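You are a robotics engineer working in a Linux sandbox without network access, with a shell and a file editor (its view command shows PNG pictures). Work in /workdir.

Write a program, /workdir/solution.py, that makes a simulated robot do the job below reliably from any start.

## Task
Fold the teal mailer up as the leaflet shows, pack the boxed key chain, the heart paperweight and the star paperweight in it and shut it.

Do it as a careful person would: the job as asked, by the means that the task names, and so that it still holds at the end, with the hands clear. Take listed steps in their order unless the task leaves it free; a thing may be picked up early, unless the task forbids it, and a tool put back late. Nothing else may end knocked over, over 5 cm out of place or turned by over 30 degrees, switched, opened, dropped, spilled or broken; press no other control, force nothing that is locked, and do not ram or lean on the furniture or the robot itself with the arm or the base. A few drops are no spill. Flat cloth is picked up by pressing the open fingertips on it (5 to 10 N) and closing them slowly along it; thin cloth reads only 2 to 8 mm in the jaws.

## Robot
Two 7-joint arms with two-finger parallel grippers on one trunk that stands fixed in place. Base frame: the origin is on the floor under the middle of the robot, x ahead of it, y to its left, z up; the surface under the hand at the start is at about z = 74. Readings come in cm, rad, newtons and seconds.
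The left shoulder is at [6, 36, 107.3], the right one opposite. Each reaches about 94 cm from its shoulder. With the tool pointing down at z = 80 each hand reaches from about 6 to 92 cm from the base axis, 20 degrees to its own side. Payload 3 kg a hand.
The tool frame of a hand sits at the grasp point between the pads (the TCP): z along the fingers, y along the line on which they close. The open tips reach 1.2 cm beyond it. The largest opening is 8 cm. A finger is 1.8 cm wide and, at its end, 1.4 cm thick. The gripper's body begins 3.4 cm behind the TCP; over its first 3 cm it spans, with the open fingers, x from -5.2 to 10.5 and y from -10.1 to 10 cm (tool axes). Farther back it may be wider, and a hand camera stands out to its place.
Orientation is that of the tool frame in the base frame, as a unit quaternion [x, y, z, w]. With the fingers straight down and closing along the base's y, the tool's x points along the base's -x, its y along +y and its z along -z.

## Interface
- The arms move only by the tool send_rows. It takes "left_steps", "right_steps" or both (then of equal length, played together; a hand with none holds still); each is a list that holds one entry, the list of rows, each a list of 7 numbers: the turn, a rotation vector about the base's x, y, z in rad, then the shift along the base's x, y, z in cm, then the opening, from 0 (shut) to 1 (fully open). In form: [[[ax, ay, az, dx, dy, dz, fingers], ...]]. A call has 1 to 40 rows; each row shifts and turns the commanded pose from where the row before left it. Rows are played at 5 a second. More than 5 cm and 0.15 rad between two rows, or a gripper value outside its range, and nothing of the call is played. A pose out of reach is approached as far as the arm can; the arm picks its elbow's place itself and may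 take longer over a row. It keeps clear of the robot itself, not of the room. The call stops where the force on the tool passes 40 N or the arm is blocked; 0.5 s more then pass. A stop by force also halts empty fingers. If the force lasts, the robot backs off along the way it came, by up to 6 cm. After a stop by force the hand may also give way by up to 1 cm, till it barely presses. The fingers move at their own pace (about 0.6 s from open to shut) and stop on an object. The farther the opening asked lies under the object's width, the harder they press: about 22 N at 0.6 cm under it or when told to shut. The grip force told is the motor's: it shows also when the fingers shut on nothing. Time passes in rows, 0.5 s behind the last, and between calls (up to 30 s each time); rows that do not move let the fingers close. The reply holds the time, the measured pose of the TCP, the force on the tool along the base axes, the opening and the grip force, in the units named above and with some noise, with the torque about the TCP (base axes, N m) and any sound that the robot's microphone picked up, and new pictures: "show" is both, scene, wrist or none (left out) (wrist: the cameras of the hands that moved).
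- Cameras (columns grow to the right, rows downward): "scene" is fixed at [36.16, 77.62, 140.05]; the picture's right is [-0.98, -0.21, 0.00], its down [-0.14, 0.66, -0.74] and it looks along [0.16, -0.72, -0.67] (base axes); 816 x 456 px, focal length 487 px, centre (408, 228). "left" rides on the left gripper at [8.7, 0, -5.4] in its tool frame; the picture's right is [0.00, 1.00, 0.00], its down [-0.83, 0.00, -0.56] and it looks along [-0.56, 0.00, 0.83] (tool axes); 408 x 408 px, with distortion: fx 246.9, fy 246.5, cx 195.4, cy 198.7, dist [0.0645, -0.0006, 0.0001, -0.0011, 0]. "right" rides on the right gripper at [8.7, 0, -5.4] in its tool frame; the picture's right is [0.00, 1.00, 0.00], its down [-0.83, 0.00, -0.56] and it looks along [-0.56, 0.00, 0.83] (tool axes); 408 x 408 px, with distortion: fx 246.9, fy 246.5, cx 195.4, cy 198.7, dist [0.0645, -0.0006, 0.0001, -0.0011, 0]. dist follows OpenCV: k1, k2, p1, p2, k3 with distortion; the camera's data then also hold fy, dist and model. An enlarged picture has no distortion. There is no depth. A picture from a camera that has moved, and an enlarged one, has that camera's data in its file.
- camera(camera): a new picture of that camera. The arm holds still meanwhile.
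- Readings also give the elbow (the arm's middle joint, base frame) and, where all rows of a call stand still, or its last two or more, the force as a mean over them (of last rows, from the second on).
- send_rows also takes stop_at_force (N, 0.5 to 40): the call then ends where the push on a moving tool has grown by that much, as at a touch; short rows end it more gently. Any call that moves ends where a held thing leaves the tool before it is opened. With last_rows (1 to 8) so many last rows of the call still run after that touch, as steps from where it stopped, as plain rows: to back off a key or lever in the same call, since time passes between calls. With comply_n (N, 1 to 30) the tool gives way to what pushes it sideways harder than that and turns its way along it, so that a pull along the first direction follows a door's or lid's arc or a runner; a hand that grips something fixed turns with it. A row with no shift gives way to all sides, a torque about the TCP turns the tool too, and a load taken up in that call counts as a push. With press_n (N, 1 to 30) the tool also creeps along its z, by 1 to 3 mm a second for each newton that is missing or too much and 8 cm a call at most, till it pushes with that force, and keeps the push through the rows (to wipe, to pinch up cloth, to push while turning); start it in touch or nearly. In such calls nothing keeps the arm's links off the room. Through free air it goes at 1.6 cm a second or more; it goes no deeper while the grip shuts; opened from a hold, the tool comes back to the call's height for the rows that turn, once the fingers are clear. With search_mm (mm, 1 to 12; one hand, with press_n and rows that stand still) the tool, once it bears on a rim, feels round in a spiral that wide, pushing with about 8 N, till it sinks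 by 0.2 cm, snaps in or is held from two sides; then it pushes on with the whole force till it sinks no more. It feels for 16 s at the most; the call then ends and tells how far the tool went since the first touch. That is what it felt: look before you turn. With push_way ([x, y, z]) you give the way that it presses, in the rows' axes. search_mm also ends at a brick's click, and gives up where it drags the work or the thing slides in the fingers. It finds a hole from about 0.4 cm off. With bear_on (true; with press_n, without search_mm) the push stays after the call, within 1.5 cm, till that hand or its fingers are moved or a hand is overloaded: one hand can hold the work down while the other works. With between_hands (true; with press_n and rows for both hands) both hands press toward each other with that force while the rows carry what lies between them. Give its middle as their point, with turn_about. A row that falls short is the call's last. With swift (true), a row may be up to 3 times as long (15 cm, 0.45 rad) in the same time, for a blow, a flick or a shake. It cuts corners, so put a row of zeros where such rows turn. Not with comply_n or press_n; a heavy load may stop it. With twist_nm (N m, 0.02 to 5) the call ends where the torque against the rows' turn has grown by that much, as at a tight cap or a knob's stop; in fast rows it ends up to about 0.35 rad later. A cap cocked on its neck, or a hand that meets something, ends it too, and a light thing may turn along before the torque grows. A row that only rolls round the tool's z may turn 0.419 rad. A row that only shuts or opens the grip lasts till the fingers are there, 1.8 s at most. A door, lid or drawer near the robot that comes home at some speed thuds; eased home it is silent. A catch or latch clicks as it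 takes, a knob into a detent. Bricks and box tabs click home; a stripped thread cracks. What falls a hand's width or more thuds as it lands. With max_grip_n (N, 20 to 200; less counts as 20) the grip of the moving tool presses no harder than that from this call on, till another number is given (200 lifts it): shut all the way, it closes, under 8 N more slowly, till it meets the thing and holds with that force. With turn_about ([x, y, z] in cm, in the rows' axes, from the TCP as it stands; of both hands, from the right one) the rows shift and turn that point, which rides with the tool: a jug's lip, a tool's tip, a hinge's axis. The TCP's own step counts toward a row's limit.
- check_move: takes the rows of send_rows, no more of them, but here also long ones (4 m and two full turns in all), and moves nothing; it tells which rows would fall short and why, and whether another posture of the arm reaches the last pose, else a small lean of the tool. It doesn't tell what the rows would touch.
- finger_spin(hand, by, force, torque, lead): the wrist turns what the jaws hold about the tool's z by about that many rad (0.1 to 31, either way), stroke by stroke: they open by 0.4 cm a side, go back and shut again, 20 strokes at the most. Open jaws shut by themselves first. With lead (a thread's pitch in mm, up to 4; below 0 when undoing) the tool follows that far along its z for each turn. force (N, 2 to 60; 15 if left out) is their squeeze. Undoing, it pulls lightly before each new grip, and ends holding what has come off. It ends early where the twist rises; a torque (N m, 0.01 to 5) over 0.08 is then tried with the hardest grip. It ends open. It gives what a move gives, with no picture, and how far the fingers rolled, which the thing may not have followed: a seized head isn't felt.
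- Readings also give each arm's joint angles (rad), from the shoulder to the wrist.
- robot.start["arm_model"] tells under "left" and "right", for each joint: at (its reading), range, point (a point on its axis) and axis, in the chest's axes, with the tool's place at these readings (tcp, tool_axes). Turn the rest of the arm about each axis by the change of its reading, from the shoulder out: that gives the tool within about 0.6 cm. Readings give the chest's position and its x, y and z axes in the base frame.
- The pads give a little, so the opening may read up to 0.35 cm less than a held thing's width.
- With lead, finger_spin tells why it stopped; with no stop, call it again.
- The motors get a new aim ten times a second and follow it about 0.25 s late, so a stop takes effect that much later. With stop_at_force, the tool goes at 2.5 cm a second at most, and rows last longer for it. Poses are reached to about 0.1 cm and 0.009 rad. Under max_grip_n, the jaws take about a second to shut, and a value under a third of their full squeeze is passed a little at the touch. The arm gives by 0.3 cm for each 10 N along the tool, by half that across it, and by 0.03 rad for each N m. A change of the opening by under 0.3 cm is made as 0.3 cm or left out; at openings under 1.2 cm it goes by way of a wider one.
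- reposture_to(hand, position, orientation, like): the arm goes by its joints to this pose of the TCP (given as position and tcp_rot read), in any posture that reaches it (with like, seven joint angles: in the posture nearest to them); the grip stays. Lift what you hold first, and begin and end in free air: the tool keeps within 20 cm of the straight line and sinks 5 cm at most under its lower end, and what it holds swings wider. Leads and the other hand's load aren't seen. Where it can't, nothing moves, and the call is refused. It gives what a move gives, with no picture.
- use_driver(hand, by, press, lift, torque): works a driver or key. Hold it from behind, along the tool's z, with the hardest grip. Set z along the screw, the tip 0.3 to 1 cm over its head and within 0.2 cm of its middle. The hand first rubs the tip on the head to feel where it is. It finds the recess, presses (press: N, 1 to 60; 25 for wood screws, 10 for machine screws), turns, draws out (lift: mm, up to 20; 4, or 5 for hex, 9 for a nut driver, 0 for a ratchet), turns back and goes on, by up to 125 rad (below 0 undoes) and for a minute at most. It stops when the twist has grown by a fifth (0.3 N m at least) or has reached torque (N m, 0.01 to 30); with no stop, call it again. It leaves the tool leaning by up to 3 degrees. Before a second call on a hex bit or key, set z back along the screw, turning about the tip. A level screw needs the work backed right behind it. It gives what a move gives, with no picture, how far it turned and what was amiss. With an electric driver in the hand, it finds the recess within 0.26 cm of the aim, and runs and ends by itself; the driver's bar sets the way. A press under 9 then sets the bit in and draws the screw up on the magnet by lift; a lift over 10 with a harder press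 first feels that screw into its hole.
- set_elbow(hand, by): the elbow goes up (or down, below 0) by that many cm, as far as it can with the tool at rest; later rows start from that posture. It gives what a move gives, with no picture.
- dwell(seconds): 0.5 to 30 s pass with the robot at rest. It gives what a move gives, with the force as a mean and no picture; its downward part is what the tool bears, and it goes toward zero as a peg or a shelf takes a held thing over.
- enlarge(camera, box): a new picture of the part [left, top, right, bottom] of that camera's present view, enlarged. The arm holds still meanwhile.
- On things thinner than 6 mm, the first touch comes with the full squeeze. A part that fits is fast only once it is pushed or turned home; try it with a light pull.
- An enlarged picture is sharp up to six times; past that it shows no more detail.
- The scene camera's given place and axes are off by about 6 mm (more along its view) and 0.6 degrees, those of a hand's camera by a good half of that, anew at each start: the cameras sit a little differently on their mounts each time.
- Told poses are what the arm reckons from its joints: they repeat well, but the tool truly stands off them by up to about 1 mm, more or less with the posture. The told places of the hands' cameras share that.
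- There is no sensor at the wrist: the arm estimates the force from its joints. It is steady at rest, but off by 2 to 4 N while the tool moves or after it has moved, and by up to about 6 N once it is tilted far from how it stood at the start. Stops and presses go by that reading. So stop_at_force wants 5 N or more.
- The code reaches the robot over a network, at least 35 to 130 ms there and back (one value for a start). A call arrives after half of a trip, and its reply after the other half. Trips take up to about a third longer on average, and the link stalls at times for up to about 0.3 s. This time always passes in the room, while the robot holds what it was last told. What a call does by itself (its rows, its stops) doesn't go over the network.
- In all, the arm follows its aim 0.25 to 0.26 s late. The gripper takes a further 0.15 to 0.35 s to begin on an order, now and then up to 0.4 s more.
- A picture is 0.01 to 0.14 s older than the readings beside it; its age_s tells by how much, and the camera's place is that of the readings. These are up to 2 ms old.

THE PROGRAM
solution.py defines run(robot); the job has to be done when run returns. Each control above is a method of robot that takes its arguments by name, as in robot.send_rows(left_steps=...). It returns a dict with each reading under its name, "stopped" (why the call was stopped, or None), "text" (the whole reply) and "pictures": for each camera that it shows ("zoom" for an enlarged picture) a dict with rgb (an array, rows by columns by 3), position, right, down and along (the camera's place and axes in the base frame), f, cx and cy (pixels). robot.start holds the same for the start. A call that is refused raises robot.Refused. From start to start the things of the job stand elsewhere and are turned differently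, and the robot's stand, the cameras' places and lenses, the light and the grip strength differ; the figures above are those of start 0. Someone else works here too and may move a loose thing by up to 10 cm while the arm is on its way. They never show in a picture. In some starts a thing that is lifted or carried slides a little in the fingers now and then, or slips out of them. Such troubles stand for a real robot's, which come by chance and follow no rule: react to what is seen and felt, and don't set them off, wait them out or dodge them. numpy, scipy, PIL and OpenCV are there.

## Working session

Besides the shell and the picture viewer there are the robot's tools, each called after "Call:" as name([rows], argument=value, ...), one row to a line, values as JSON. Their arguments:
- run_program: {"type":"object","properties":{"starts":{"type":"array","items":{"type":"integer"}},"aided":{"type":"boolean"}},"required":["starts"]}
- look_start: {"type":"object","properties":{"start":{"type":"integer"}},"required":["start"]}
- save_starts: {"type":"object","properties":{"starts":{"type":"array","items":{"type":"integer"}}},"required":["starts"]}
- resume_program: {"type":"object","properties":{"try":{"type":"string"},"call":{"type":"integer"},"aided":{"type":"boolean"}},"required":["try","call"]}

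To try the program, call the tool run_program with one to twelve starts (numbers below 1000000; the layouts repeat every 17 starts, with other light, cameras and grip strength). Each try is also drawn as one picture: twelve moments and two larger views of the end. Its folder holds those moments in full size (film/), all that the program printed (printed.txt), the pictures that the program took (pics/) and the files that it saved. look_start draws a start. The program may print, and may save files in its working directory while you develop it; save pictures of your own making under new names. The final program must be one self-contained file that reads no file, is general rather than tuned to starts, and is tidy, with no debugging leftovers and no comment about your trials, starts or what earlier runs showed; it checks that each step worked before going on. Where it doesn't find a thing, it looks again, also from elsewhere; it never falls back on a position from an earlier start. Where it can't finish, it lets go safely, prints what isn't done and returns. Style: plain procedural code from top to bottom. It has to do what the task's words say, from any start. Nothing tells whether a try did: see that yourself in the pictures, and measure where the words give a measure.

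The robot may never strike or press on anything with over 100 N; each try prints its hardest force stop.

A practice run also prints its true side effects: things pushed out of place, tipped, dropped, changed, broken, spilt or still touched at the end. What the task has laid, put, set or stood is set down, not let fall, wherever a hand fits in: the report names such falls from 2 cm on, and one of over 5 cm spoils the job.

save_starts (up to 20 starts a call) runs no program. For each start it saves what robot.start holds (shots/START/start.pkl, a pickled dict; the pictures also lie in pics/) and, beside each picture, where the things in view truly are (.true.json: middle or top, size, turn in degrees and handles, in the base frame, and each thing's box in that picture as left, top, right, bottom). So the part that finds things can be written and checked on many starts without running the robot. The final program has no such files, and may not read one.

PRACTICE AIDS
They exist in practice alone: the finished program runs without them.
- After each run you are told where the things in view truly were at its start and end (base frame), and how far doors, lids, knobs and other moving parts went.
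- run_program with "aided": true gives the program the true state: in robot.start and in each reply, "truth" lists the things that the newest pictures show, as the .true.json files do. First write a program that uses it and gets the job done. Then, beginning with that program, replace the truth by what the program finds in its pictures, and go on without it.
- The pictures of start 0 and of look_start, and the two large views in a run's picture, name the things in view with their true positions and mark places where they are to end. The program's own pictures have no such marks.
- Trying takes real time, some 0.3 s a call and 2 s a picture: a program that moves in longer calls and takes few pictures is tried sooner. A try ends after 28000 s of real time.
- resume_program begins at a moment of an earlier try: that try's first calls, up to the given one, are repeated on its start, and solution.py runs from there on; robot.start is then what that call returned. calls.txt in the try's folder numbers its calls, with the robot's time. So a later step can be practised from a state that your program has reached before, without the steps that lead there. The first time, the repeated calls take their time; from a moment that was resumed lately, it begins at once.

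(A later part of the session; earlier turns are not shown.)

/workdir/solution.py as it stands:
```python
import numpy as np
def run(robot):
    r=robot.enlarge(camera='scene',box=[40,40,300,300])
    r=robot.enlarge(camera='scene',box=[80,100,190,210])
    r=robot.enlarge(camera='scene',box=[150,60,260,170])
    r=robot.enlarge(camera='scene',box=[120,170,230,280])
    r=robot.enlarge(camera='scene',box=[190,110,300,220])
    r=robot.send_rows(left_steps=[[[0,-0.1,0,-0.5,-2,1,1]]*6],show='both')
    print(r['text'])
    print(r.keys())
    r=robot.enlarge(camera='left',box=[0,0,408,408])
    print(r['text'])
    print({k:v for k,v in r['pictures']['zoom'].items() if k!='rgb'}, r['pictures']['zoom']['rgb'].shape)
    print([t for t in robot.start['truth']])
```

Call:
run_program(starts=[0], aided=true)

```text
start 0: the program ran to its end; ended at 3 s after 7 calls; force stops 0; side effects: none; picture: runs/002_start0/film.png
truly, at the start (base frame, cm): teal mailer middle [42.9, 19.2, 74.1], turned -109.0 degrees; boxed key chain middle [65.7, -10.2, 74.8], turned -83.0 degrees; teal mailer inside top [43.3, 19.1, 74.3], turned -109.0 degrees; heart paperweight middle [46.4, -27.0, 74.8], turned 129.0 degrees; star paperweight middle [42.1, -10.1, 74.8], turned 39.0 degrees; teal mailer left outer wall middle [47.2, 32.0, 74.1], turned to 0.0 degrees (shut 90.0, open 0.0); teal mailer left back ear middle [56.0, 27.8, 74.1], turned to 0.0 degrees (shut 90.0, open 0.0); teal mailer left wall top middle [48.5, 35.8, 74.1], turned to 0.0 degrees (shut 90.0, open 0.0); teal mailer left inner wall middle [49.7, 39.5, 74.1], turned to 0.0 degrees (shut 90.0, open 0.0); teal mailer back wall middle [52.2, 16.1, 74.1], turned to -0.0 degrees (shut 90.0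, open 0.0); teal mailer left front ear middle [37.7, 33.9, 74.1], turned to -0.0 degrees (shut 90.0, open 0.0); teal mailer left lid wing middle [65.0, 23.9, 74.1], turned to 0.0 degrees (shut 90.0, open 0.0); teal mailer lid middle [61.4, 13.0, 74.1], turned to -0.0 degrees (shut 90.0, open 0.0); teal mailer front wall middle [33.7, 22.3, 74.1], turned to 0.0 degrees (shut 90.0, open 0.0); teal mailer right lid wing middle [57.7, 2.2, 74.1], turned to 0.0 degrees (shut 90.0, open 0.0); teal mailer right back ear middle [48.2, 4.5, 74.1], turned to 0.0 degrees (shut 90.0, open 0.0)
truly, at the end (base frame, cm): teal mailer middle [42.9, 19.2, 74.1], turned -109.0 degrees; boxed key chain middle [65.7, -10.2, 74.8], turned -83.0 degrees; teal mailer inside top [43.3, 19.1, 74.3], turned -109.0 degrees; heart paperweight middle [46.4, -27.0, 74.8], turned 129.0 degrees; star paperweight middle [42.1, -10.1, 74.8], turned 39.0 degrees; teal mailer back wall middle [52.2, 16.1, 74.1], turned to -0.0 degrees (shut 90.0, open 0.0); teal mailer left back ear middle [56.0, 27.8, 74.1], turned to 0.0 degrees (shut 90.0, open 0.0); teal mailer right lid wing middle [57.7, 2.2, 74.1], turned to 0.0 degrees (shut 90.0, open 0.0); teal mailer lid middle [61.4, 13.0, 74.1], turned to -0.0 degrees (shut 90.0, open 0.0); teal mailer left outer wall middle [47.2, 32.0, 74.1], turned to 0.0 degrees (shut 90.0, open 0.0); teal mailer right back ear middle [48.2, 4.5, 74.1], turned to 0.0 degrees (shut 90.0, open 0.0); teal mailer front wall middle [33.7, 22.3, 74.1], turned to 0.0 degrees (shut 90.0, open 0.0); teal mailer right outer wall middle [38.6, 6.4, 74.1], turned to -0.0 degrees (shut 90.0, open 0.0); teal mailer left lid wing middle [65.0, 23.9, 74.1], turned to 0.0 degrees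 (shut 90.0, open 0.0); teal mailer right inner wall middle [36.1, -1.1, 74.1], turned to 0.0 degrees (shut 90.0, open 0.0); teal mailer left wall top middle [48.5, 35.8, 74.1], turned to 0.0 degrees (shut 90.0, open 0.0)
truly, parts that move: teal mailer left outer wall turns from 90 (shut) to 0 (open) degrees: 0 at the start, 0 to 0 on the way, 0 at the end; teal mailer left back ear turns from 90 (shut) to 0 (open) degrees: 0 at the start, 0 to 0 on the way, 0 at the end; teal mailer left wall top turns from 90 (shut) to 0 (open) degrees: 0 at the start, 0 to 0 on the way, 0 at the end; teal mailer left inner wall turns from 90 (shut) to 0 (open) degrees: 0 at the start, 0 to 0 on the way, 0 at the end; teal mailer back wall turns from 90 (shut) to 0 (open) degrees: -0 at the start, -0 to -0 on the way, -0 at the end; teal mailer left front ear turns from 90 (shut) to 0 (open) degrees: -0 at the start, -0 to -0 on the way, -0 at the end; teal mailer left lid wing turns from 90 (shut) to 0 (open) degrees: 0 at the start, 0 to 0 on the way, 0 at the end; teal mailer lid turns from 90 (shut) to 0 (open) degrees: -0 at the start, -0 to -0 on the way, -0 at the end
e': [15.2, 9.6], 'yaw': -109.0}, {'name': 'heart paperweight', 'centre': [46.4, -27.0, 74.8], 'size': [4.6, 4.4, 1.6], 'yaw': 129.0, 'tilt': 0, 'foot_top_z': [74.0, 75.6]}, {'name': 'star paperweight', 'centre': [42.1, -10.1, 74.8], 'size': [4.8, 4.5, 1.6], 'yaw': 39.0, 'tilt': 0, 'foot_top_z': [74.0, 75.6]}, {'name': 'teal mailer left outer wall', 'centre': [47.2, 32.0, 74.1], 'moves': 'turns', 'axis': [0.95, -0.32, 0.0], 'pivot': [46.1, 28.5, 74.1], 'now': 0.0, 'shut_open': [90.0, 0.0]}, {'name': 'teal mailer left back ear', 'centre': [56.0, 27.8, 74.1], 'handles': [[56.3, 30.0, 74.1]], 'moves': 'turns', 'axis':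 [0.95, -0.32, 0.0], 'pivot': [55.3, 25.1, 74.1], 'now': 0.0, 'shut_open': [90.0, 0.0]}, {'name': 'teal mailer left wall top', 'centre': [48.5, 35.8, 74.1], 'moves': 'turns', 'axis': [0.95, -0.32, 0.0], 'pivot': [48.4, 35.5, 74.1], 'now': 0.0, 'shut_open': [90.0, 0.0]}, {'name': 'teal mailer left inner wall', 'centre': [49.7, 39.5, 74.1], 'handles': [[50.6, 42.2, 74.1]], 'moves': 'turns', 'axis': [0.95, -0.32, 0.0], 'pivot': [48.6, 36.1, 74.1], 'now': 0.0, 'shut_open': [90.0, 0.0]}, {'name': 'teal mailer back wall', 'centre': [52.2, 16.1, 74.1], 'moves': 'turns', 'axis': [-0.32, -0.95, 0.0], 'pivot': [48.8, 17.3, 74.1], 'now': -0.0, 'shut_open': [90.0, 0.0]}, {'name': 'teal mailer left front ear', 'centre': [37.7, 33.9, 74.1], 'handles': [[38.7, 35.9, 74.1]], 'moves': 'turns', 'axis': [0.95, -0.32, 0.0], 'pivot': [36.6, 31.4, 74.1], 'now': -0.0, 'shut_open': [90.0, 0.0]}, {'name': 'teal mailer left lid wing', 'centre': [65.0, 23.9, 74.1], 'handles': [[67.0, 26.2, 74.1]], 'moves': 'turns', 'axis': [0.95, -0.32, 0.0], 'pivot': [64.0, 21.3, 74.1], 'now': 0.0, 'shut_open': [90.0, 0.0]}, {'name': 'teal mailer lid', 'centre': [61.4, 13.0, 74.1], 'moves': 'turns', 'axis': [-0.32, -0.95, 0.0], 'pivot': [55.7, 14.9, 74.1], 'now': -0.0, 'shut_open': [90.0, 0.0]}, {'name': 'teal mailer front wall', 'centre': [33.7, 22.3, 74.1], 'moves': 'turns', 'axis': [0.32, 0.95, 0.0], 'pivot': [37.1, 21.2, 74.1], 'now': 0.0, 'shut_open': [90.0, 0.0]}, {'name': 'teal mailer right lid wing', 'centre': [57.7, 2.2, 74.1], 'handles': [[58.0, -0.9, 74.1]], 'moves': 'turns', 'axis': [-0.95, 0.32, 0.0], 'pivot': [58.4, 4.8, 74.1], 'now': 0.0, 'shut_open': [90.0, 0.0]}, {'name': 'teal mailer right back ear', 'centre': [48.2, 4.5, 74.1], 'handles': [[47.1, 2.6, 74.1]], 'moves': 'turns', 'axis': [-0.95, 0.32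, 0.0], 'pivot': [49.3, 7.1, 74.1], 'now': 0.0, 'shut_open': [90.0, 0.0]}]
```

```bash
cd /workdir && ls -R runs | head -60; cat runs/002_start0/calls.txt; head -c 3500 runs/002_start0/printed.txt
```

```text
runs:
002_start0

runs/002_start0:
calls.txt
film
film.png
pics
printed.txt
solution.py

runs/002_start0/film:
00_0s.png
01_0s.png
02_0s.png
03_2s.png
04_2s.png
05_2s.png
06_2s.png
07_2s.png
08_2s.png
09_3s.png
10_3s.png
11_3s.png

runs/002_start0/pics:
000_left.json
000_left.png
000_right.json
000_right.png
000_scene.json
000_scene.png
001_zoom.json
001_zoom.png
002_zoom.json
002_zoom.png
003_zoom.json
003_zoom.png
004_zoom.json
004_zoom.png
005_zoom.json
005_zoom.png
006_left.json
006_left.png
006_scene.json
006_scene.png
007_zoom.json
007_zoom.png
1 0.1 s enlarge
2 0.2 s enlarge
3 0.4 s enlarge
4 0.5 s enlarge
5 0.6 s enlarge
6 2.5 s send_rows
7 2.6 s enlarge
time_s: 2.5
left_position: [48.78, 18.45, 111.11]
left_tcp_rot: [-0.001, 0.955, -0.001, 0.296]
left_ft_force: [-0.7, 2.5, 0.5]
left_moment: [-0.12, -0.22, -0.24]
left_grip_width: 8.0
left_gripper_force: 0.1
left_joint angles: [0.047, -0.553, 0.38, 2.684, -0.098, 0.424, 0.51]
left_elbow: [-4.19, 33.41, 138.18]
right_position: [53.66, -21.99, 104.5]
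right_tcp_rot: [0.0, 1.0, 0.0, 0.0]
right_ft_force: [-0.8, 1.7, -0.7]
right_moment: [-0.33, 0.25, -0.04]
right_grip_width: 8.0
right_gripper_force: 0.1
right_joint angles: [0.188, -0.122, 0.094, 2.283, 0.014, 0.981, 0.274]
right_elbow: [10.11, -34.4, 139.72]
left joints allow a turn about the tool's z of: [4.712, -2.443]
chest position: [0.02, 0.03, 107.29]
chest axes: [[1.0, 0.0, -0.0002], [0.0, 1.0, -0.0004], [0.0002, 0.0004, 1.0]]
dict_keys(['stopped', 'text', 'time_s', 'left_position', 'left_tcp_rot', 'left_ft_force', 'left_moment', 'left_grip_width', 'left_gripper_force', 'left_joint angles', 'left_elbow', 'right_position', 'right_tcp_rot', 'right_ft_force', 'right_moment', 'right_grip_width', 'right_gripper_force', 'right_joint angles', 'right_elbow', "left joints allow a turn about the tool's z of", 'chest position', 'chest axes', 'truth', 'pictures'])
1.04 times; it has an f, cx and cy of its own
{'position': array([ 38.59,  18.38, 110.62]), 'right': array([ 0.0017,  1.    , -0.0031]), 'down': array([0.3646, 0.0022, 0.9312]), 'along': array([ 0.9312, -0.0027, -0.3646]), 'f': 256.5, 'cx': 195.5, 'cy': 199.0, 'age_s': 0.036} (408, 408, 3)
[{'name': 'teal mailer', 'centre': [42.9, 19.2, 74.1], 'size': [19.6, 12.3, 0.3], 'yaw': -109.0, 'tilt': 0, 'foot_top_z': [74.0, 74.3]}, {'name': 'boxed key chain', 'centre': [65.7, -10.2, 74.8], 'size': [5.2, 8.0, 1.6], 'yaw': -83.0, 'tilt': 0, 'foot_top_z': [74.0, 75.6]}, {'name': 'teal mailer inside', 'top': [43.3, 19.1, 74.3], 'size': [15.2, 9.6], 'yaw': -109.0}, {'name': 'heart paperweight', 'centre': [46.4, -27.0, 74.8], 'size': [4.6, 4.4, 1.6], 'yaw': 129.0, 'tilt': 0, 'foot_top_z': [74.0, 75.6]}, {'name': 'star paperweight', 'centre': [42.1, -10.1, 74.8], 'size': [4.8, 4.5, 1.6], 'yaw': 39.0, 'tilt': 0, 'foot_top_z': [74.0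, 75.6]}, {'name': 'teal mailer left outer wall', 'centre': [47.2, 32.0, 74.1], 'moves': 'turns', 'axis': [0.95, -0.32, 0.0], 'pivot': [46.1, 28.5, 74.1], 'now': 0.0, 'shut_open': [90.0, 0.0]}, {'name': 'teal mailer left back ear', 'centre': [56.0, 27.8, 74.1], 'handles': [[56.3, 30.0, 74.1]], 'moves': 'turns', 'axis': [0.95, -0.32, 0.0], 'pivot': [55.3, 25.1, 74.1], 'now': 0.0, 'shut_open': [90.0, 0.0]}, {'name': 'teal mailer left wall top', 'centre': [48.5, 35.8, 74.1], 'moves': 'turns', 'axis': [0.95, -0.32, 0.0], 'pivot': [48.4, 35.5, 74.1], 'now': 0.0, 'shut_open': [90.0, 0.0]}, {'name': 'teal mailer left inner wall', 'centre': [49.7, 39.5, 74.1], 'handles': [[50.6, 42.2, 74.1]], 'moves': 'turns', 'axis': [0.95, -0.32, 0.0], 'pivot': [48.6, 36.1, 74.1], 'now': 0.0, 'shut_open': [90.0, 0.0]}, {'name': 'teal mailer back wall', 'centre': [52.2, 16.1, 74.1], 'moves': 'turns', 'axis': [-0.32, -0.95, 0.0], 'pivot': [48.8, 17.3, 74.1], 'now': -0.0, 'shut_open': [90.0, 0.0]}, {'name': 'teal mailer left front ear', 'centre': [37.7, 33.9, 74.1], 'handles': [[38.7, 35.9, 74.1]], 'moves': 'turns', 'axis': [0.95, -0.32, 0.0], 'pivot': [36.6, 31.4, 74.1], 'now': -0.0, 'shut_open': [90.0, 0.0]}, {'name': 'teal mailer left lid wing', 'centre': [65.0, 23.9, 74.1], 'handles': [[67.0, 26.2, 74.1]], 'moves': 'turns', 'axis': [0.95, -0.32, 0.0
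```

```bash
cd /workdir && python3 -c "
from PIL import Image
p='runs/002_start0/pics/'
ims=[Image.open(p+f) for f in ['002_zoom.png','003_zoom.png','004_zoom.png','005_zoom.png','006_left.png','001_zoom.png']]
print([i.size for i in ims])
W=Image.new('RGB',(600*3,1200))
for j,im in enumerate(ims): W.paste(im.resize((600,int(600*im.size[1]/im.size[0]))),((j%3)*600,(j//3)*600))
W.save('tmp/a.png')"
```

```text
[(816, 456), (816, 456), (816, 456), (816, 456), (408, 408), (816, 456)]
```

View /workdir/tmp/a.png

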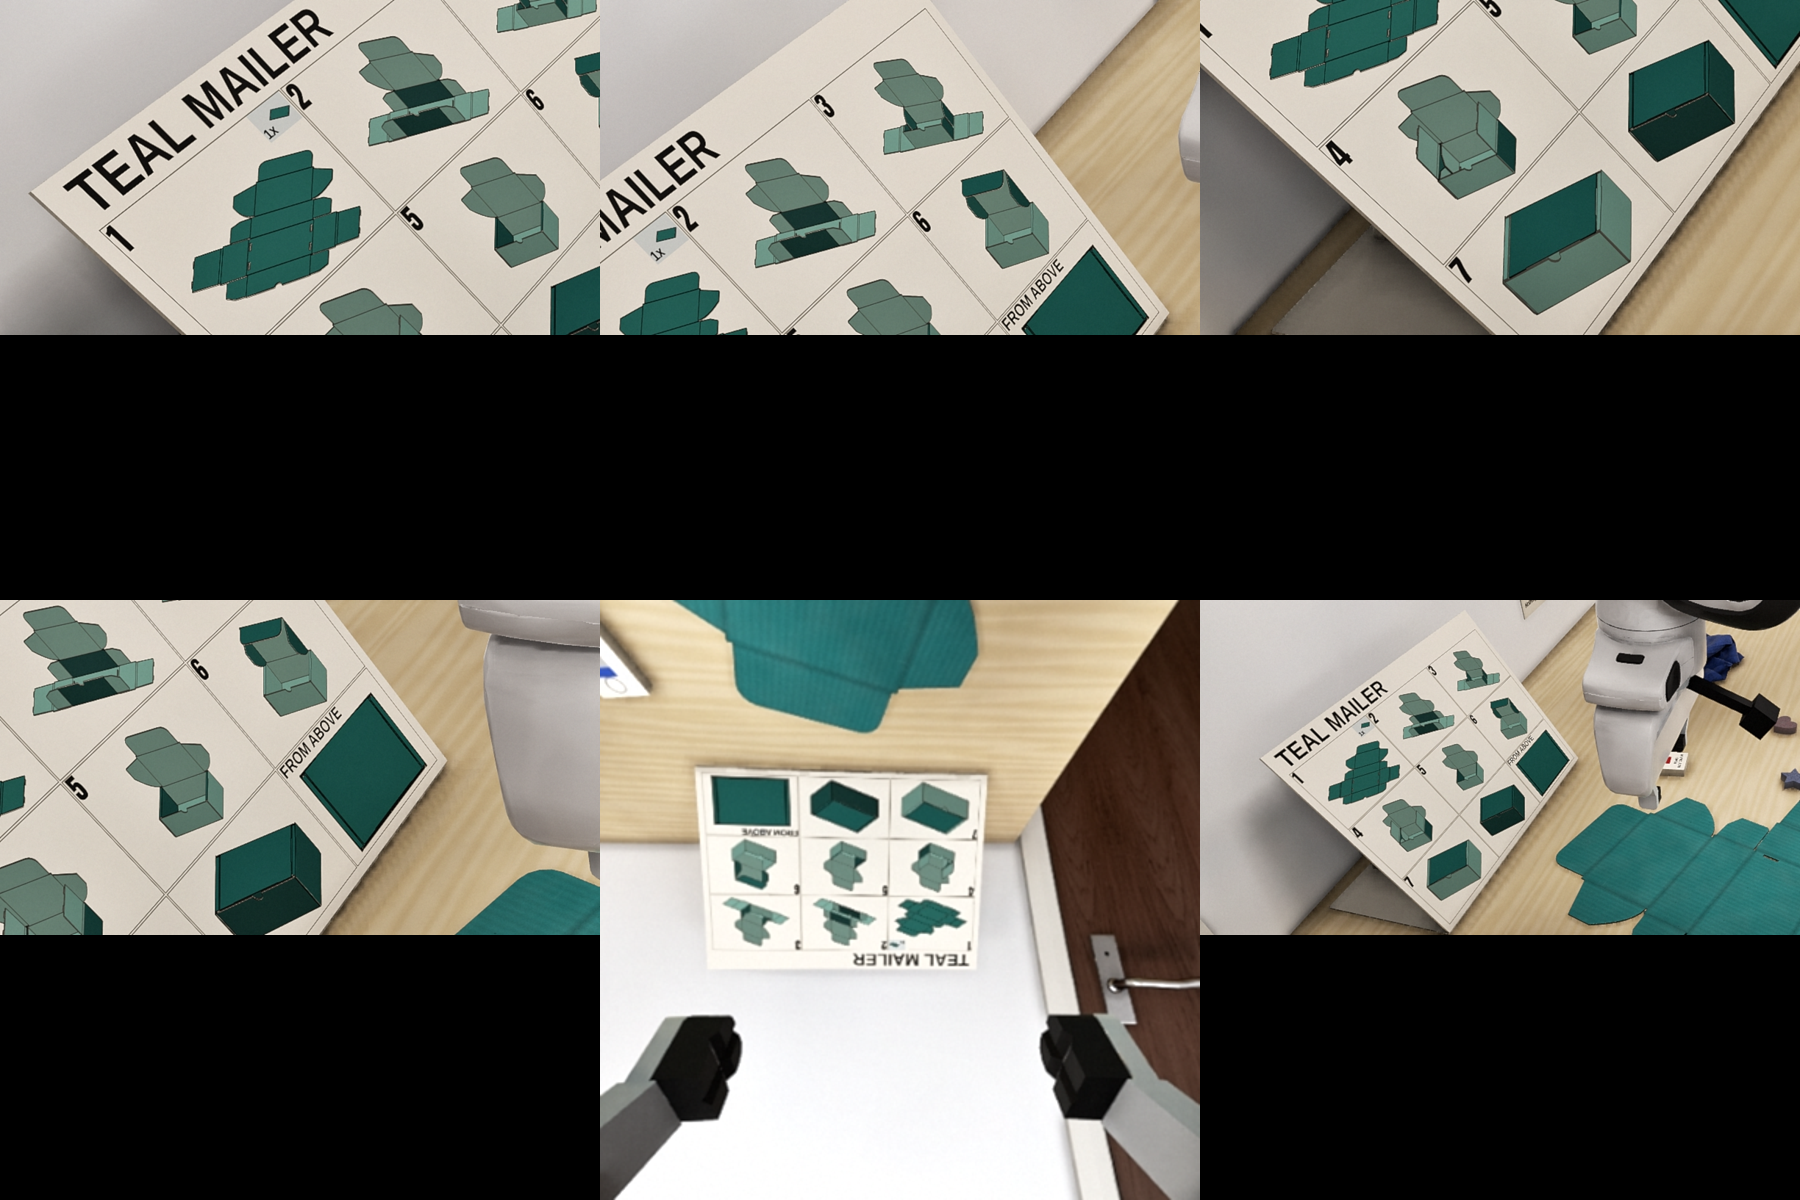

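```bash
cd /workdir && mkdir -p dev && cat > dev/lib.py <<'E'
import numpy as np, cv2, pickle
from scipy.spatial.transform import Rotation as Rot
np.set_printoptions(precision=2, suppress=True, linewidth=200)
HANDS=('left','right')
class S: pass
def init(robot):
    S.robot=robot; S.last=robot.start; S.truth={}
    S.p={h:np.array(robot.start[h+'_position'],float) for h in HANDS}
    S.R={h:Rot.from_quat(robot.start[h+'_tcp_rot']).as_matrix() for h in HANDS}
    S.g={h:min(1,robot.start[h+'_grip_width']/8) for h in HANDS}
    note(robot.start)
def note(r):
    S.last=r
    for t in r.get('truth',[]) or []: S.truth[t['name'].replace('teal mailer ','')]=dict(t,t=r.get('time_s'))
    return r
def meas(h):
    return np.array(S.last[h+'_position'],float), Rot.from_quat(S.last[h+'_tcp_rot']).as_matrix()
def sync(h):
    S.p[h],S.R[h]=meas(h)
def unit(v):
    v=np.array(v,float); return v/np.linalg.norm(v)
def frame(z,y):
    z=unit(z); y=np.array(y,float); y=unit(y-z*(y@z)); return np.column_stack([np.cross(y,z),y,z])
def rot(axis,deg): return Rot.from_rotvec(unit(axis)*np.radians(deg)).as_matrix()
DOWN=frame([0,0,-1],[0,1,0])
def rows_for(h,way,step,turn):
    p,R,g=S.p[h],S.R[h],S.g[h]; rows=[]
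    for (q,Q,gg) in way:
        q=p if q is None else np.array(q,float); Q=R if Q is None else Q; g=g if gg is None else gg
        rv=Rot.from_matrix(Q@R.T).as_rotvec(); d=q-p
        n=max(1,int(np.ceil(max(np.linalg.norm(d)/step,np.linalg.norm(rv)/turn)-1e-6)))
        rows+=[[*map(float,rv/n),*map(float,d/n),float(g)]]*n
        p,R=q,Q
    return rows,p,R,g
def go(left=None,right=None,step=3.0,turn=0.14,hold=0,**kw):
    plan={}
    for h,w in (('left',left),('right',right)):
        if w is not None: plan[h]=list(rows_for(h,w,step,turn))
    n=max(len(v[0]) for v in plan.values())+hold
    for v in plan.values(): v[0]=v[0]+[[0.]*6+[float(v[3])]]*(n-len(v[0]))
    show=kw.pop('show',None)
    for i in range(0,n,40):
        a={h+'_steps':[v[0][i:i+40]] for h,v in plan.items()}
        if show and i+40>=n: a['show']=show
        r=note(S.robot.send_rows(**a,**kw))
        if r['stopped']: break
    for h,v in plan.items():
        S.g[h]=v[3]
        if r['stopped'] or kw.get('press_n') or kw.get('comply_n'): sync(h)
        else: S.p[h],S.R[h]=v[1],v[2]
    if r['stopped']: print('  STOP',r['stopped'])
    return r
def mv(h,p=None,R=None,g=None,**kw): return go(**{h:[(p,R,g)]},**kw)
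def st(h,tag=''):
    p,R=meas(h); r=S.last
    print(tag,h,'p',p,'err',p-S.p[h],'rerr %.3f'%np.linalg.norm(Rot.from_matrix(R@S.R[h].T).as_rotvec()),'F',r[h+'_ft_force'],'w',r[h+'_grip_width'],'q',r[h+'_joint angles'])
def angles(tag=''):
    t=S.last.get('time_s')
    print(tag,{n:v['now'] for n,v in S.truth.items() if 'now' in v and v['t']==t and abs(v['now'])>0.5}, [(v['centre'],v['yaw'],v['tilt']) for n,v in S.truth.items() if n=='teal mailer' and v['t']==t])
def mailer():
    m=S.truth['teal mailer']; S.c=np.array([*m['centre'][:2],74.0]); S.M=rot([0,0,1],m['yaw'])
def W(x,y,z): return S.c+S.M@np.array([x,y,z],float)
def V(x,y,z): return S.M@np.array([x,y,z],float)
def camto(h,pos,along,right):
    Rc=np.column_stack([unit(right),np.cross(unit(along),unit(right)),unit(along)])
    Tc=np.column_stack([[0,1,0],[-0.8267,0,-0.5627],[-0.5627,0,0.8267]])
    R=Rc@Tc.T; R=Rot.from_matrix(R).as_matrix()
    return np.array(pos)-R@np.array([8.7,0,-5.4]),R
E
cat > dev/mk.sh <<'E'
#!/bin/bash
cat /workdir/dev/lib.py "$@" > /workdir/solution.py
E
chmod +x dev/mk.sh
cat > dev/e1.py <<'E'
def run(robot):
    init(robot); mailer()
    print(S.truth['teal mailer'])
    mv('right',[45,-35,105])
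    for k,(x,y) in enumerate([(0,9),(0,0),(-14,0),(0,20)]):
        p,R=camto('left',W(x,y,42 if k==0 else 24),[0,0,-1],[0,1,0])
        r=mv('left',p,R,show='wrist'); st('left')
        if k==0:
            for b in ([0,0,204,204],[204,0,408,204],[0,150,204,354],[204,150,408,354]): robot.enlarge(camera='left',box=b)
        else: robot.enlarge(camera='left',box=[100,100,300,300])
    # look at the fingers of the right hand
    mv('left',[45,25,105],DOWN)
    mv('right',[55,-8,100],frame([0,1,0],[1,0,0])@np.eye(3) if False else DOWN,0.3)
    p,R=camto('left',[55,12,100],[0,-1,0],[1,0,0]); print(p,R)
    r=mv('left',p,R,show='both'); st('left')
    robot.enlarge(camera='left',box=[95,60,295,260])
    robot.enlarge(camera='left',box=[160,150,240,230])
    mv('right',None,rot([0,0,1],-90)@DOWN,show='both'); st('right')
    robot.camera(camera='left')
    robot.enlarge(camera='left',box=[145,130,245,230])
    r=mv('right',None,None,0,hold=4);st('right')
    robot.enlarge(camera='left',box=[160,150,240,230])
E
dev/mk.sh dev/e1.py
```

```text
(no output)
```

Call:
run_program(starts=[13], aided=true)

```text
start 13: the program ran to its end; ended at 24 s after 22 calls; force stops 0; side effects: none; picture: runs/003_start13/film.png
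truly, at the start (base frame, cm): teal mailer middle [52.2, 20.6, 74.1], turned -86.0 degrees; boxed key chain middle [48.9, -24.0, 74.8], turned 123.0 degrees; teal mailer inside top [52.6, 20.7, 74.3], turned -86.0 degrees; heart paperweight middle [74.1, -6.3, 74.8], turned -45.0 degrees; star paperweight middle [53.3, -10.8, 74.8], turned 24.0 degrees; teal mailer back wall middle [62.0, 21.3, 74.1], turned to -0.0 degrees (shut 90.0, open 0.0); teal mailer left back ear middle [61.0, 33.5, 74.1], turned to 0.0 degrees (shut 90.0, open 0.0); teal mailer left outer wall middle [51.3, 34.1, 74.1], turned to 0.0 degrees (shut 90.0, open 0.0); teal mailer front wall middle [42.4, 20.0, 74.1], turned to 0.0 degrees (shut 90.0, open 0.0); teal mailer lid middle [71.6, 21.9, 74.1], turned to -0.0 degrees (shut 90.0, open 0.0); teal mailer right back ear middle [62.6, 9.0, 74.1], turned to 0.0 degrees (shut 90.0, open 0.0); teal mailer left wall top middle [51.0, 38.1, 74.1], turned to 0.0 degrees (shut 90.0, open 0.0); teal mailer right outer wall middle [53.0, 7.2, 74.1], turned to -0.0 degrees (shut 90.0, open 0.0); teal mailer left lid wing middle [70.8, 33.3, 74.1], turned to 0.0 degrees (shut 90.0, open 0.0); teal mailer left front ear middle [41.7, 32.2, 74.1], turned to -0.0 degrees (shut 90.0, open 0.0); teal mailer left inner wall middle [50.8, 42.0, 74.1], turned to 0.0 degrees (shut 90.0, open 0.0)
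truly, at the end (base frame, cm): teal mailer middle [52.2, 20.6, 74.1], turned -86.0 degrees; boxed key chain middle [48.9, -24.0, 74.8], turned 123.0 degrees; teal mailer inside top [52.6, 20.7, 74.3], turned -86.0 degrees; heart paperweight middle [74.1, -6.3, 74.8], turned -45.0 degrees; star paperweight middle [53.3, -10.8, 74.8], turned 24.0 degrees; teal mailer right inner wall middle [53.5, -0.7, 74.1], turned to 0.0 degrees (shut 90.0, open 0.0); teal mailer right wall top middle [53.3, 3.2, 74.1], turned to 0.0 degrees (shut 90.0, open 0.0); teal mailer right outer wall middle [53.0, 7.2, 74.1], turned to -0.0 degrees (shut 90.0, open 0.0); teal mailer right front ear middle [43.3, 7.8, 74.1], turned to -0.0 degrees (shut 90.0, open 0.0); teal mailer right back ear middle [62.6, 9.0, 74.1], turned to 0.0 degrees (shut 90.0, open 0.0); teal mailer front wall middle [42.4, 20.0, 74.1], turned to 0.0 degrees (shut 90.0, open 0.0); teal mailer back wall middle [62.0, 21.3, 74.1], turned to -0.0 degrees (shut 90.0, open 0.0); teal mailer right lid wing middle [72.3, 10.5, 74.1], turned to 0.0 degrees (shut 90.0, open 0.0); teal mailer lid middle [71.6, 21.9, 74.1], turned to -0.0 degrees (shut 90.0, open 0.0); teal mailer left front ear middle [41.7, 32.2, 74.1], turned to -0.0 degrees (shut 90.0, open 0.0); teal mailer left outer wall middle [51.3, 34.1, 74.1], turned to 0.0 degrees (shut 90.0, open 0.0)
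truly, parts that move: teal mailer back wall turns from 90 (shut) to 0 (open) degrees: -0 at the start, -0 to -0 on the way, -0 at the end; teal mailer left back ear turns from 90 (shut) to 0 (open) degrees: 0 at the start, 0 to 0 on the way, 0 at the end; teal mailer left outer wall turns from 90 (shut) to 0 (open) degrees: 0 at the start, 0 to 0 on the way, 0 at the end; teal mailer front wall turns from 90 (shut) to 0 (open) degrees: 0 at the start, 0 to 0 on the way, 0 at the end; teal mailer lid turns from 90 (shut) to 0 (open) degrees: -0 at the start, -0 to -0 on the way, -0 at the end; teal mailer right back ear turns from 90 (shut) to 0 (open) degrees: 0 at the start, 0 to 0 on the way, 0 at the end; teal mailer left wall top turns from 90 (shut) to 0 (open) degrees: 0 at the start, 0 to 0 on the way, 0 at the end; teal mailer right outer wall turns from 90 (shut) to 0 (open) degrees: -0 at the start, -0 to -0 on the way, -0 at the end
{'name': 'teal mailer', 'centre': [52.2, 20.6, 74.1], 'size': [19.6, 12.3, 0.3], 'yaw': -86.0, 'tilt': 0, 'foot_top_z': [74.0, 74.3], 't': 0.0}
 left p [ 65.32  21.3  106.67] err [-0.01  0.07  0.03] rerr 0.003 F [-1.5, 2.0, 0.1] w 8.0 q [0.147, 0.661, 0.082, 1.087, 0.086, 1.976, 0.237]
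 left p [56.4  20.56 88.65] err [ 0.05 -0.04  0.01] rerr 0.004 F [0.1, 1.1, 0.6] w 8.0 q [0.164, 0.52, 0.093, 1.799, 0.101, 1.407, 0.213]
 left p [55.36 34.56 88.65] err [-0.02 -0.01  0.01] rerr 0.005 F [0.3, 1.5, -1.3] w 8.0 q [0.026, 0.443, -0.003, 1.922, 0.019, 1.375, 0.014]
 left p [72.61 24.17 88.6 ] err [-3.69  2.17 -0.04] rerr 0.001 F [-1.6, 1.7, -1.6] w 8.0 q [0.134, 1.262, 0.04, 0.48, 0.056, 1.991, 0.166]
[ 55.     2.64 104.15] [[ 0.    1.    0.  ]
 [ 0.56  0.   -0.83]
 [-0.83  0.   -0.56]]
 left p [ 51.35   4.86 104.12] err [-3.65  2.22 -0.03] rerr 0.005 F [-0.6, -0.9, -0.9] w 8.0 q [1.21, -0.047, -0.787, 2.344, 1.302, 0.866, -2.091]
 right p [ 55.01  -8.05 100.05] err [ 0.01 -0.05  0.05] rerr 0.003 F [0.5, -0.7, -0.2] w 2.41 q [0.661, 0.127, -0.145, 2.101, 0.021, 0.916, 2.077]
 right p [ 54.98  -8.01 100.03] err [-0.02 -0.01  0.03] rerr 0.002 F [0.1, -0.8, -0.1] w 0.0 q [0.66, 0.127, -0.143, 2.1, 0.021, 0.916, 2.075]
```

```bash
cd /workdir && cat > dev/sheet.py <<'E'
import sys,glob,os
from PIL import Image,ImageDraw
# usage: sheet.py run cols width name...
run=sorted(glob.glob(f'/workdir/runs/{sys.argv[1]}*'))[-1]; cols=int(sys.argv[2]); w=int(sys.argv[3])
fs=[]
for n in sys.argv[4:]:
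    g=sorted(glob.glob(f'{run}/pics/{n}*.png')+glob.glob(f'{run}/{n}*.png'))
    fs+=g
ims=[Image.open(f).convert('RGB') for f in fs]
ims=[i.resize((w,int(w*i.size[1]/i.size[0])),Image.LANCZOS) for i in ims]
rows=[ims[i:i+cols] for i in range(0,len(ims),cols)]
Wd=Image.new('RGB',(w*cols,sum(max(i.size[1] for i in r) for r in rows)));y=0;k=0
for r in rows:
    for j,i in enumerate(r):
        ImageDraw.Draw(i).text((3,3),os.path.basename(fs[k]),fill=(255,0,0));k+=1
        Wd.paste(i,(j*w,y))
    y+=max(i.size[1] for i in r)
Wd.save('/workdir/tmp/a.png');print(len(fs),Wd.size)
E
ls runs/003_start13/pics/*.png | xargs -n1 basename | tr '\n' ' '; python3 dev/sheet.py 003 4 450 '00[2-9]' '01' '02'
```

```text
000_left.png 000_right.png 000_scene.png 002_left.png 003_zoom.png 004_zoom.png 005_zoom.png 006_zoom.png 007_left.png 009_zoom.png 010_left.png 011_zoom.png 012_left.png 013_zoom.png 017_left.png 017_scene.png 018_zoom.png 019_zoom.png 020_right.png 020_scene.png 021_left.png 022_zoom.png 024_zoom.png 20 (1800, 2250)
```

View /workdir/tmp/a.png

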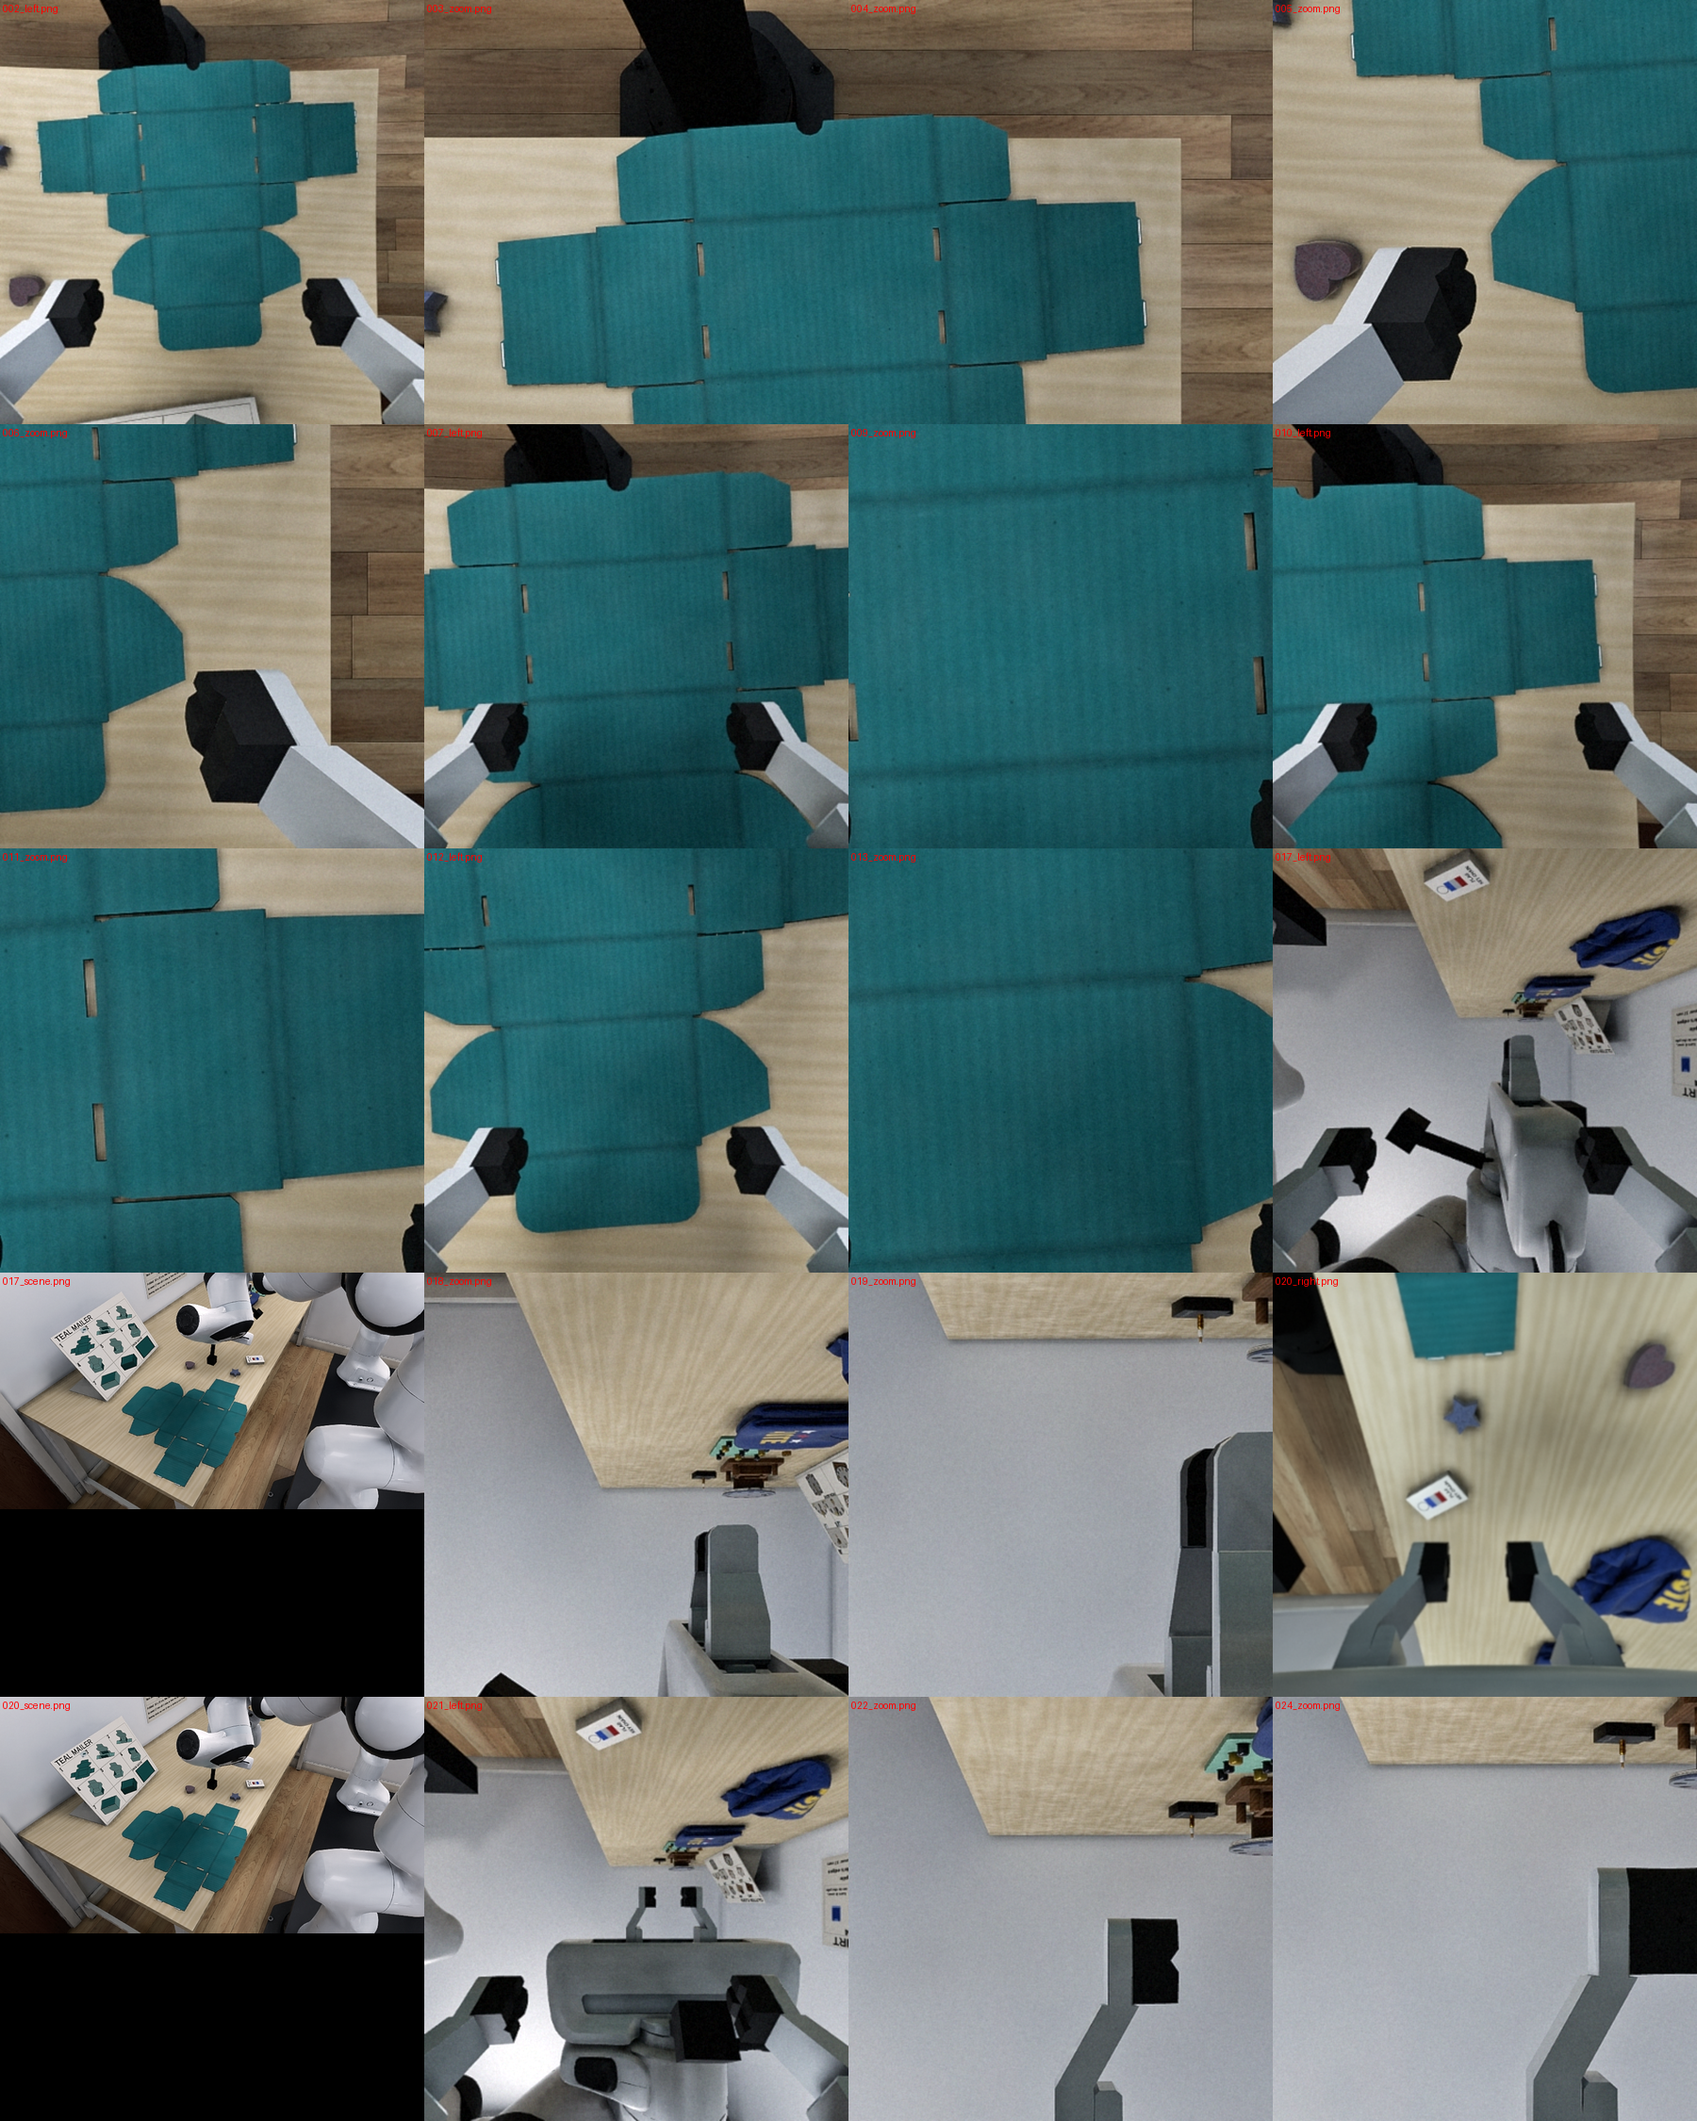

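```bash
cd /workdir && cat > dev/ortho.py <<'E'
import json,numpy as np,cv2
def load(f):
    c=json.load(open(f.replace('.png','.json'))); c['rgb']=cv2.imread(f)[:,:,::-1]
    for k in ('position','right','down','along'): c[k]=np.array(c[k],float)
    return c
def proj(c,P):
    d=P-c['position']; z=d@c['along']; x=d@c['right']/z; y=d@c['down']/z
    if 'dist' in c:
        k1,k2,p1,p2,k3=c['dist']; r=x*x+y*y; s=1+k1*r+k2*r*r+k3*r**3
        x,y=x*s+2*p1*x*y+p2*(r+2*x*x), y*s+p1*(r+2*y*y)+2*p2*x*y
    return np.stack([c['f']*x+c['cx'],c.get('fy',c['f'])*y+c['cy']],-1)
def ortho(c,ctr,yaw,box,res,z):
    xs=np.arange(box[0],box[1],1/res); ys=np.arange(box[3],box[2],-1/res); X,Y=np.meshgrid(xs,ys); a=np.radians(yaw)
    P=np.stack([ctr[0]+X*np.cos(a)-Y*np.sin(a),ctr[1]+X*np.sin(a)+Y*np.cos(a),0*X+z],-1)
    uv=proj(c,P).astype(np.float32)
    return cv2.remap(np.ascontiguousarray(c['rgb']),uv[...,0],uv[...,1],cv2.INTER_CUBIC)
E
cat > tmp/o.py <<'E'
import sys; sys.path.insert(0,'dev')
from ortho import *
box=(-27,3,-15,34);res=32
o=None
for n in ['006_zoom','004_zoom']:
    i=ortho(load(f'runs/003_start13/pics/{n}.png'),(52.2,20.6),-86,box,res,74.25)
    o=i if o is None else np.where(i.sum(2,keepdims=True)>0,i,o)
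o=np.ascontiguousarray(np.clip(o*1.5,0,255).astype(np.uint8))
for x in range(-26,3,2):
    u=int((x-box[0])*res); cv2.line(o,(u,0),(u,o.shape[0]),(255,255,0) if x%10==0 else (120,120,120),1); cv2.putText(o,str(x),(u-10,12),0,0.4,(255,0,0))
for y in range(-14,34,2):
    v=int((box[3]-y)*res); cv2.line(o,(0,v),(o.shape[1],v),(255,255,0) if y%10==0 else (120,120,120),1); cv2.putText(o,str(y),(0,v),0,0.4,(255,0,0))
cv2.imwrite('tmp/a.png',o[:,:,::-1])
E
python3 tmp/o.py
```

```text
(no output)
```

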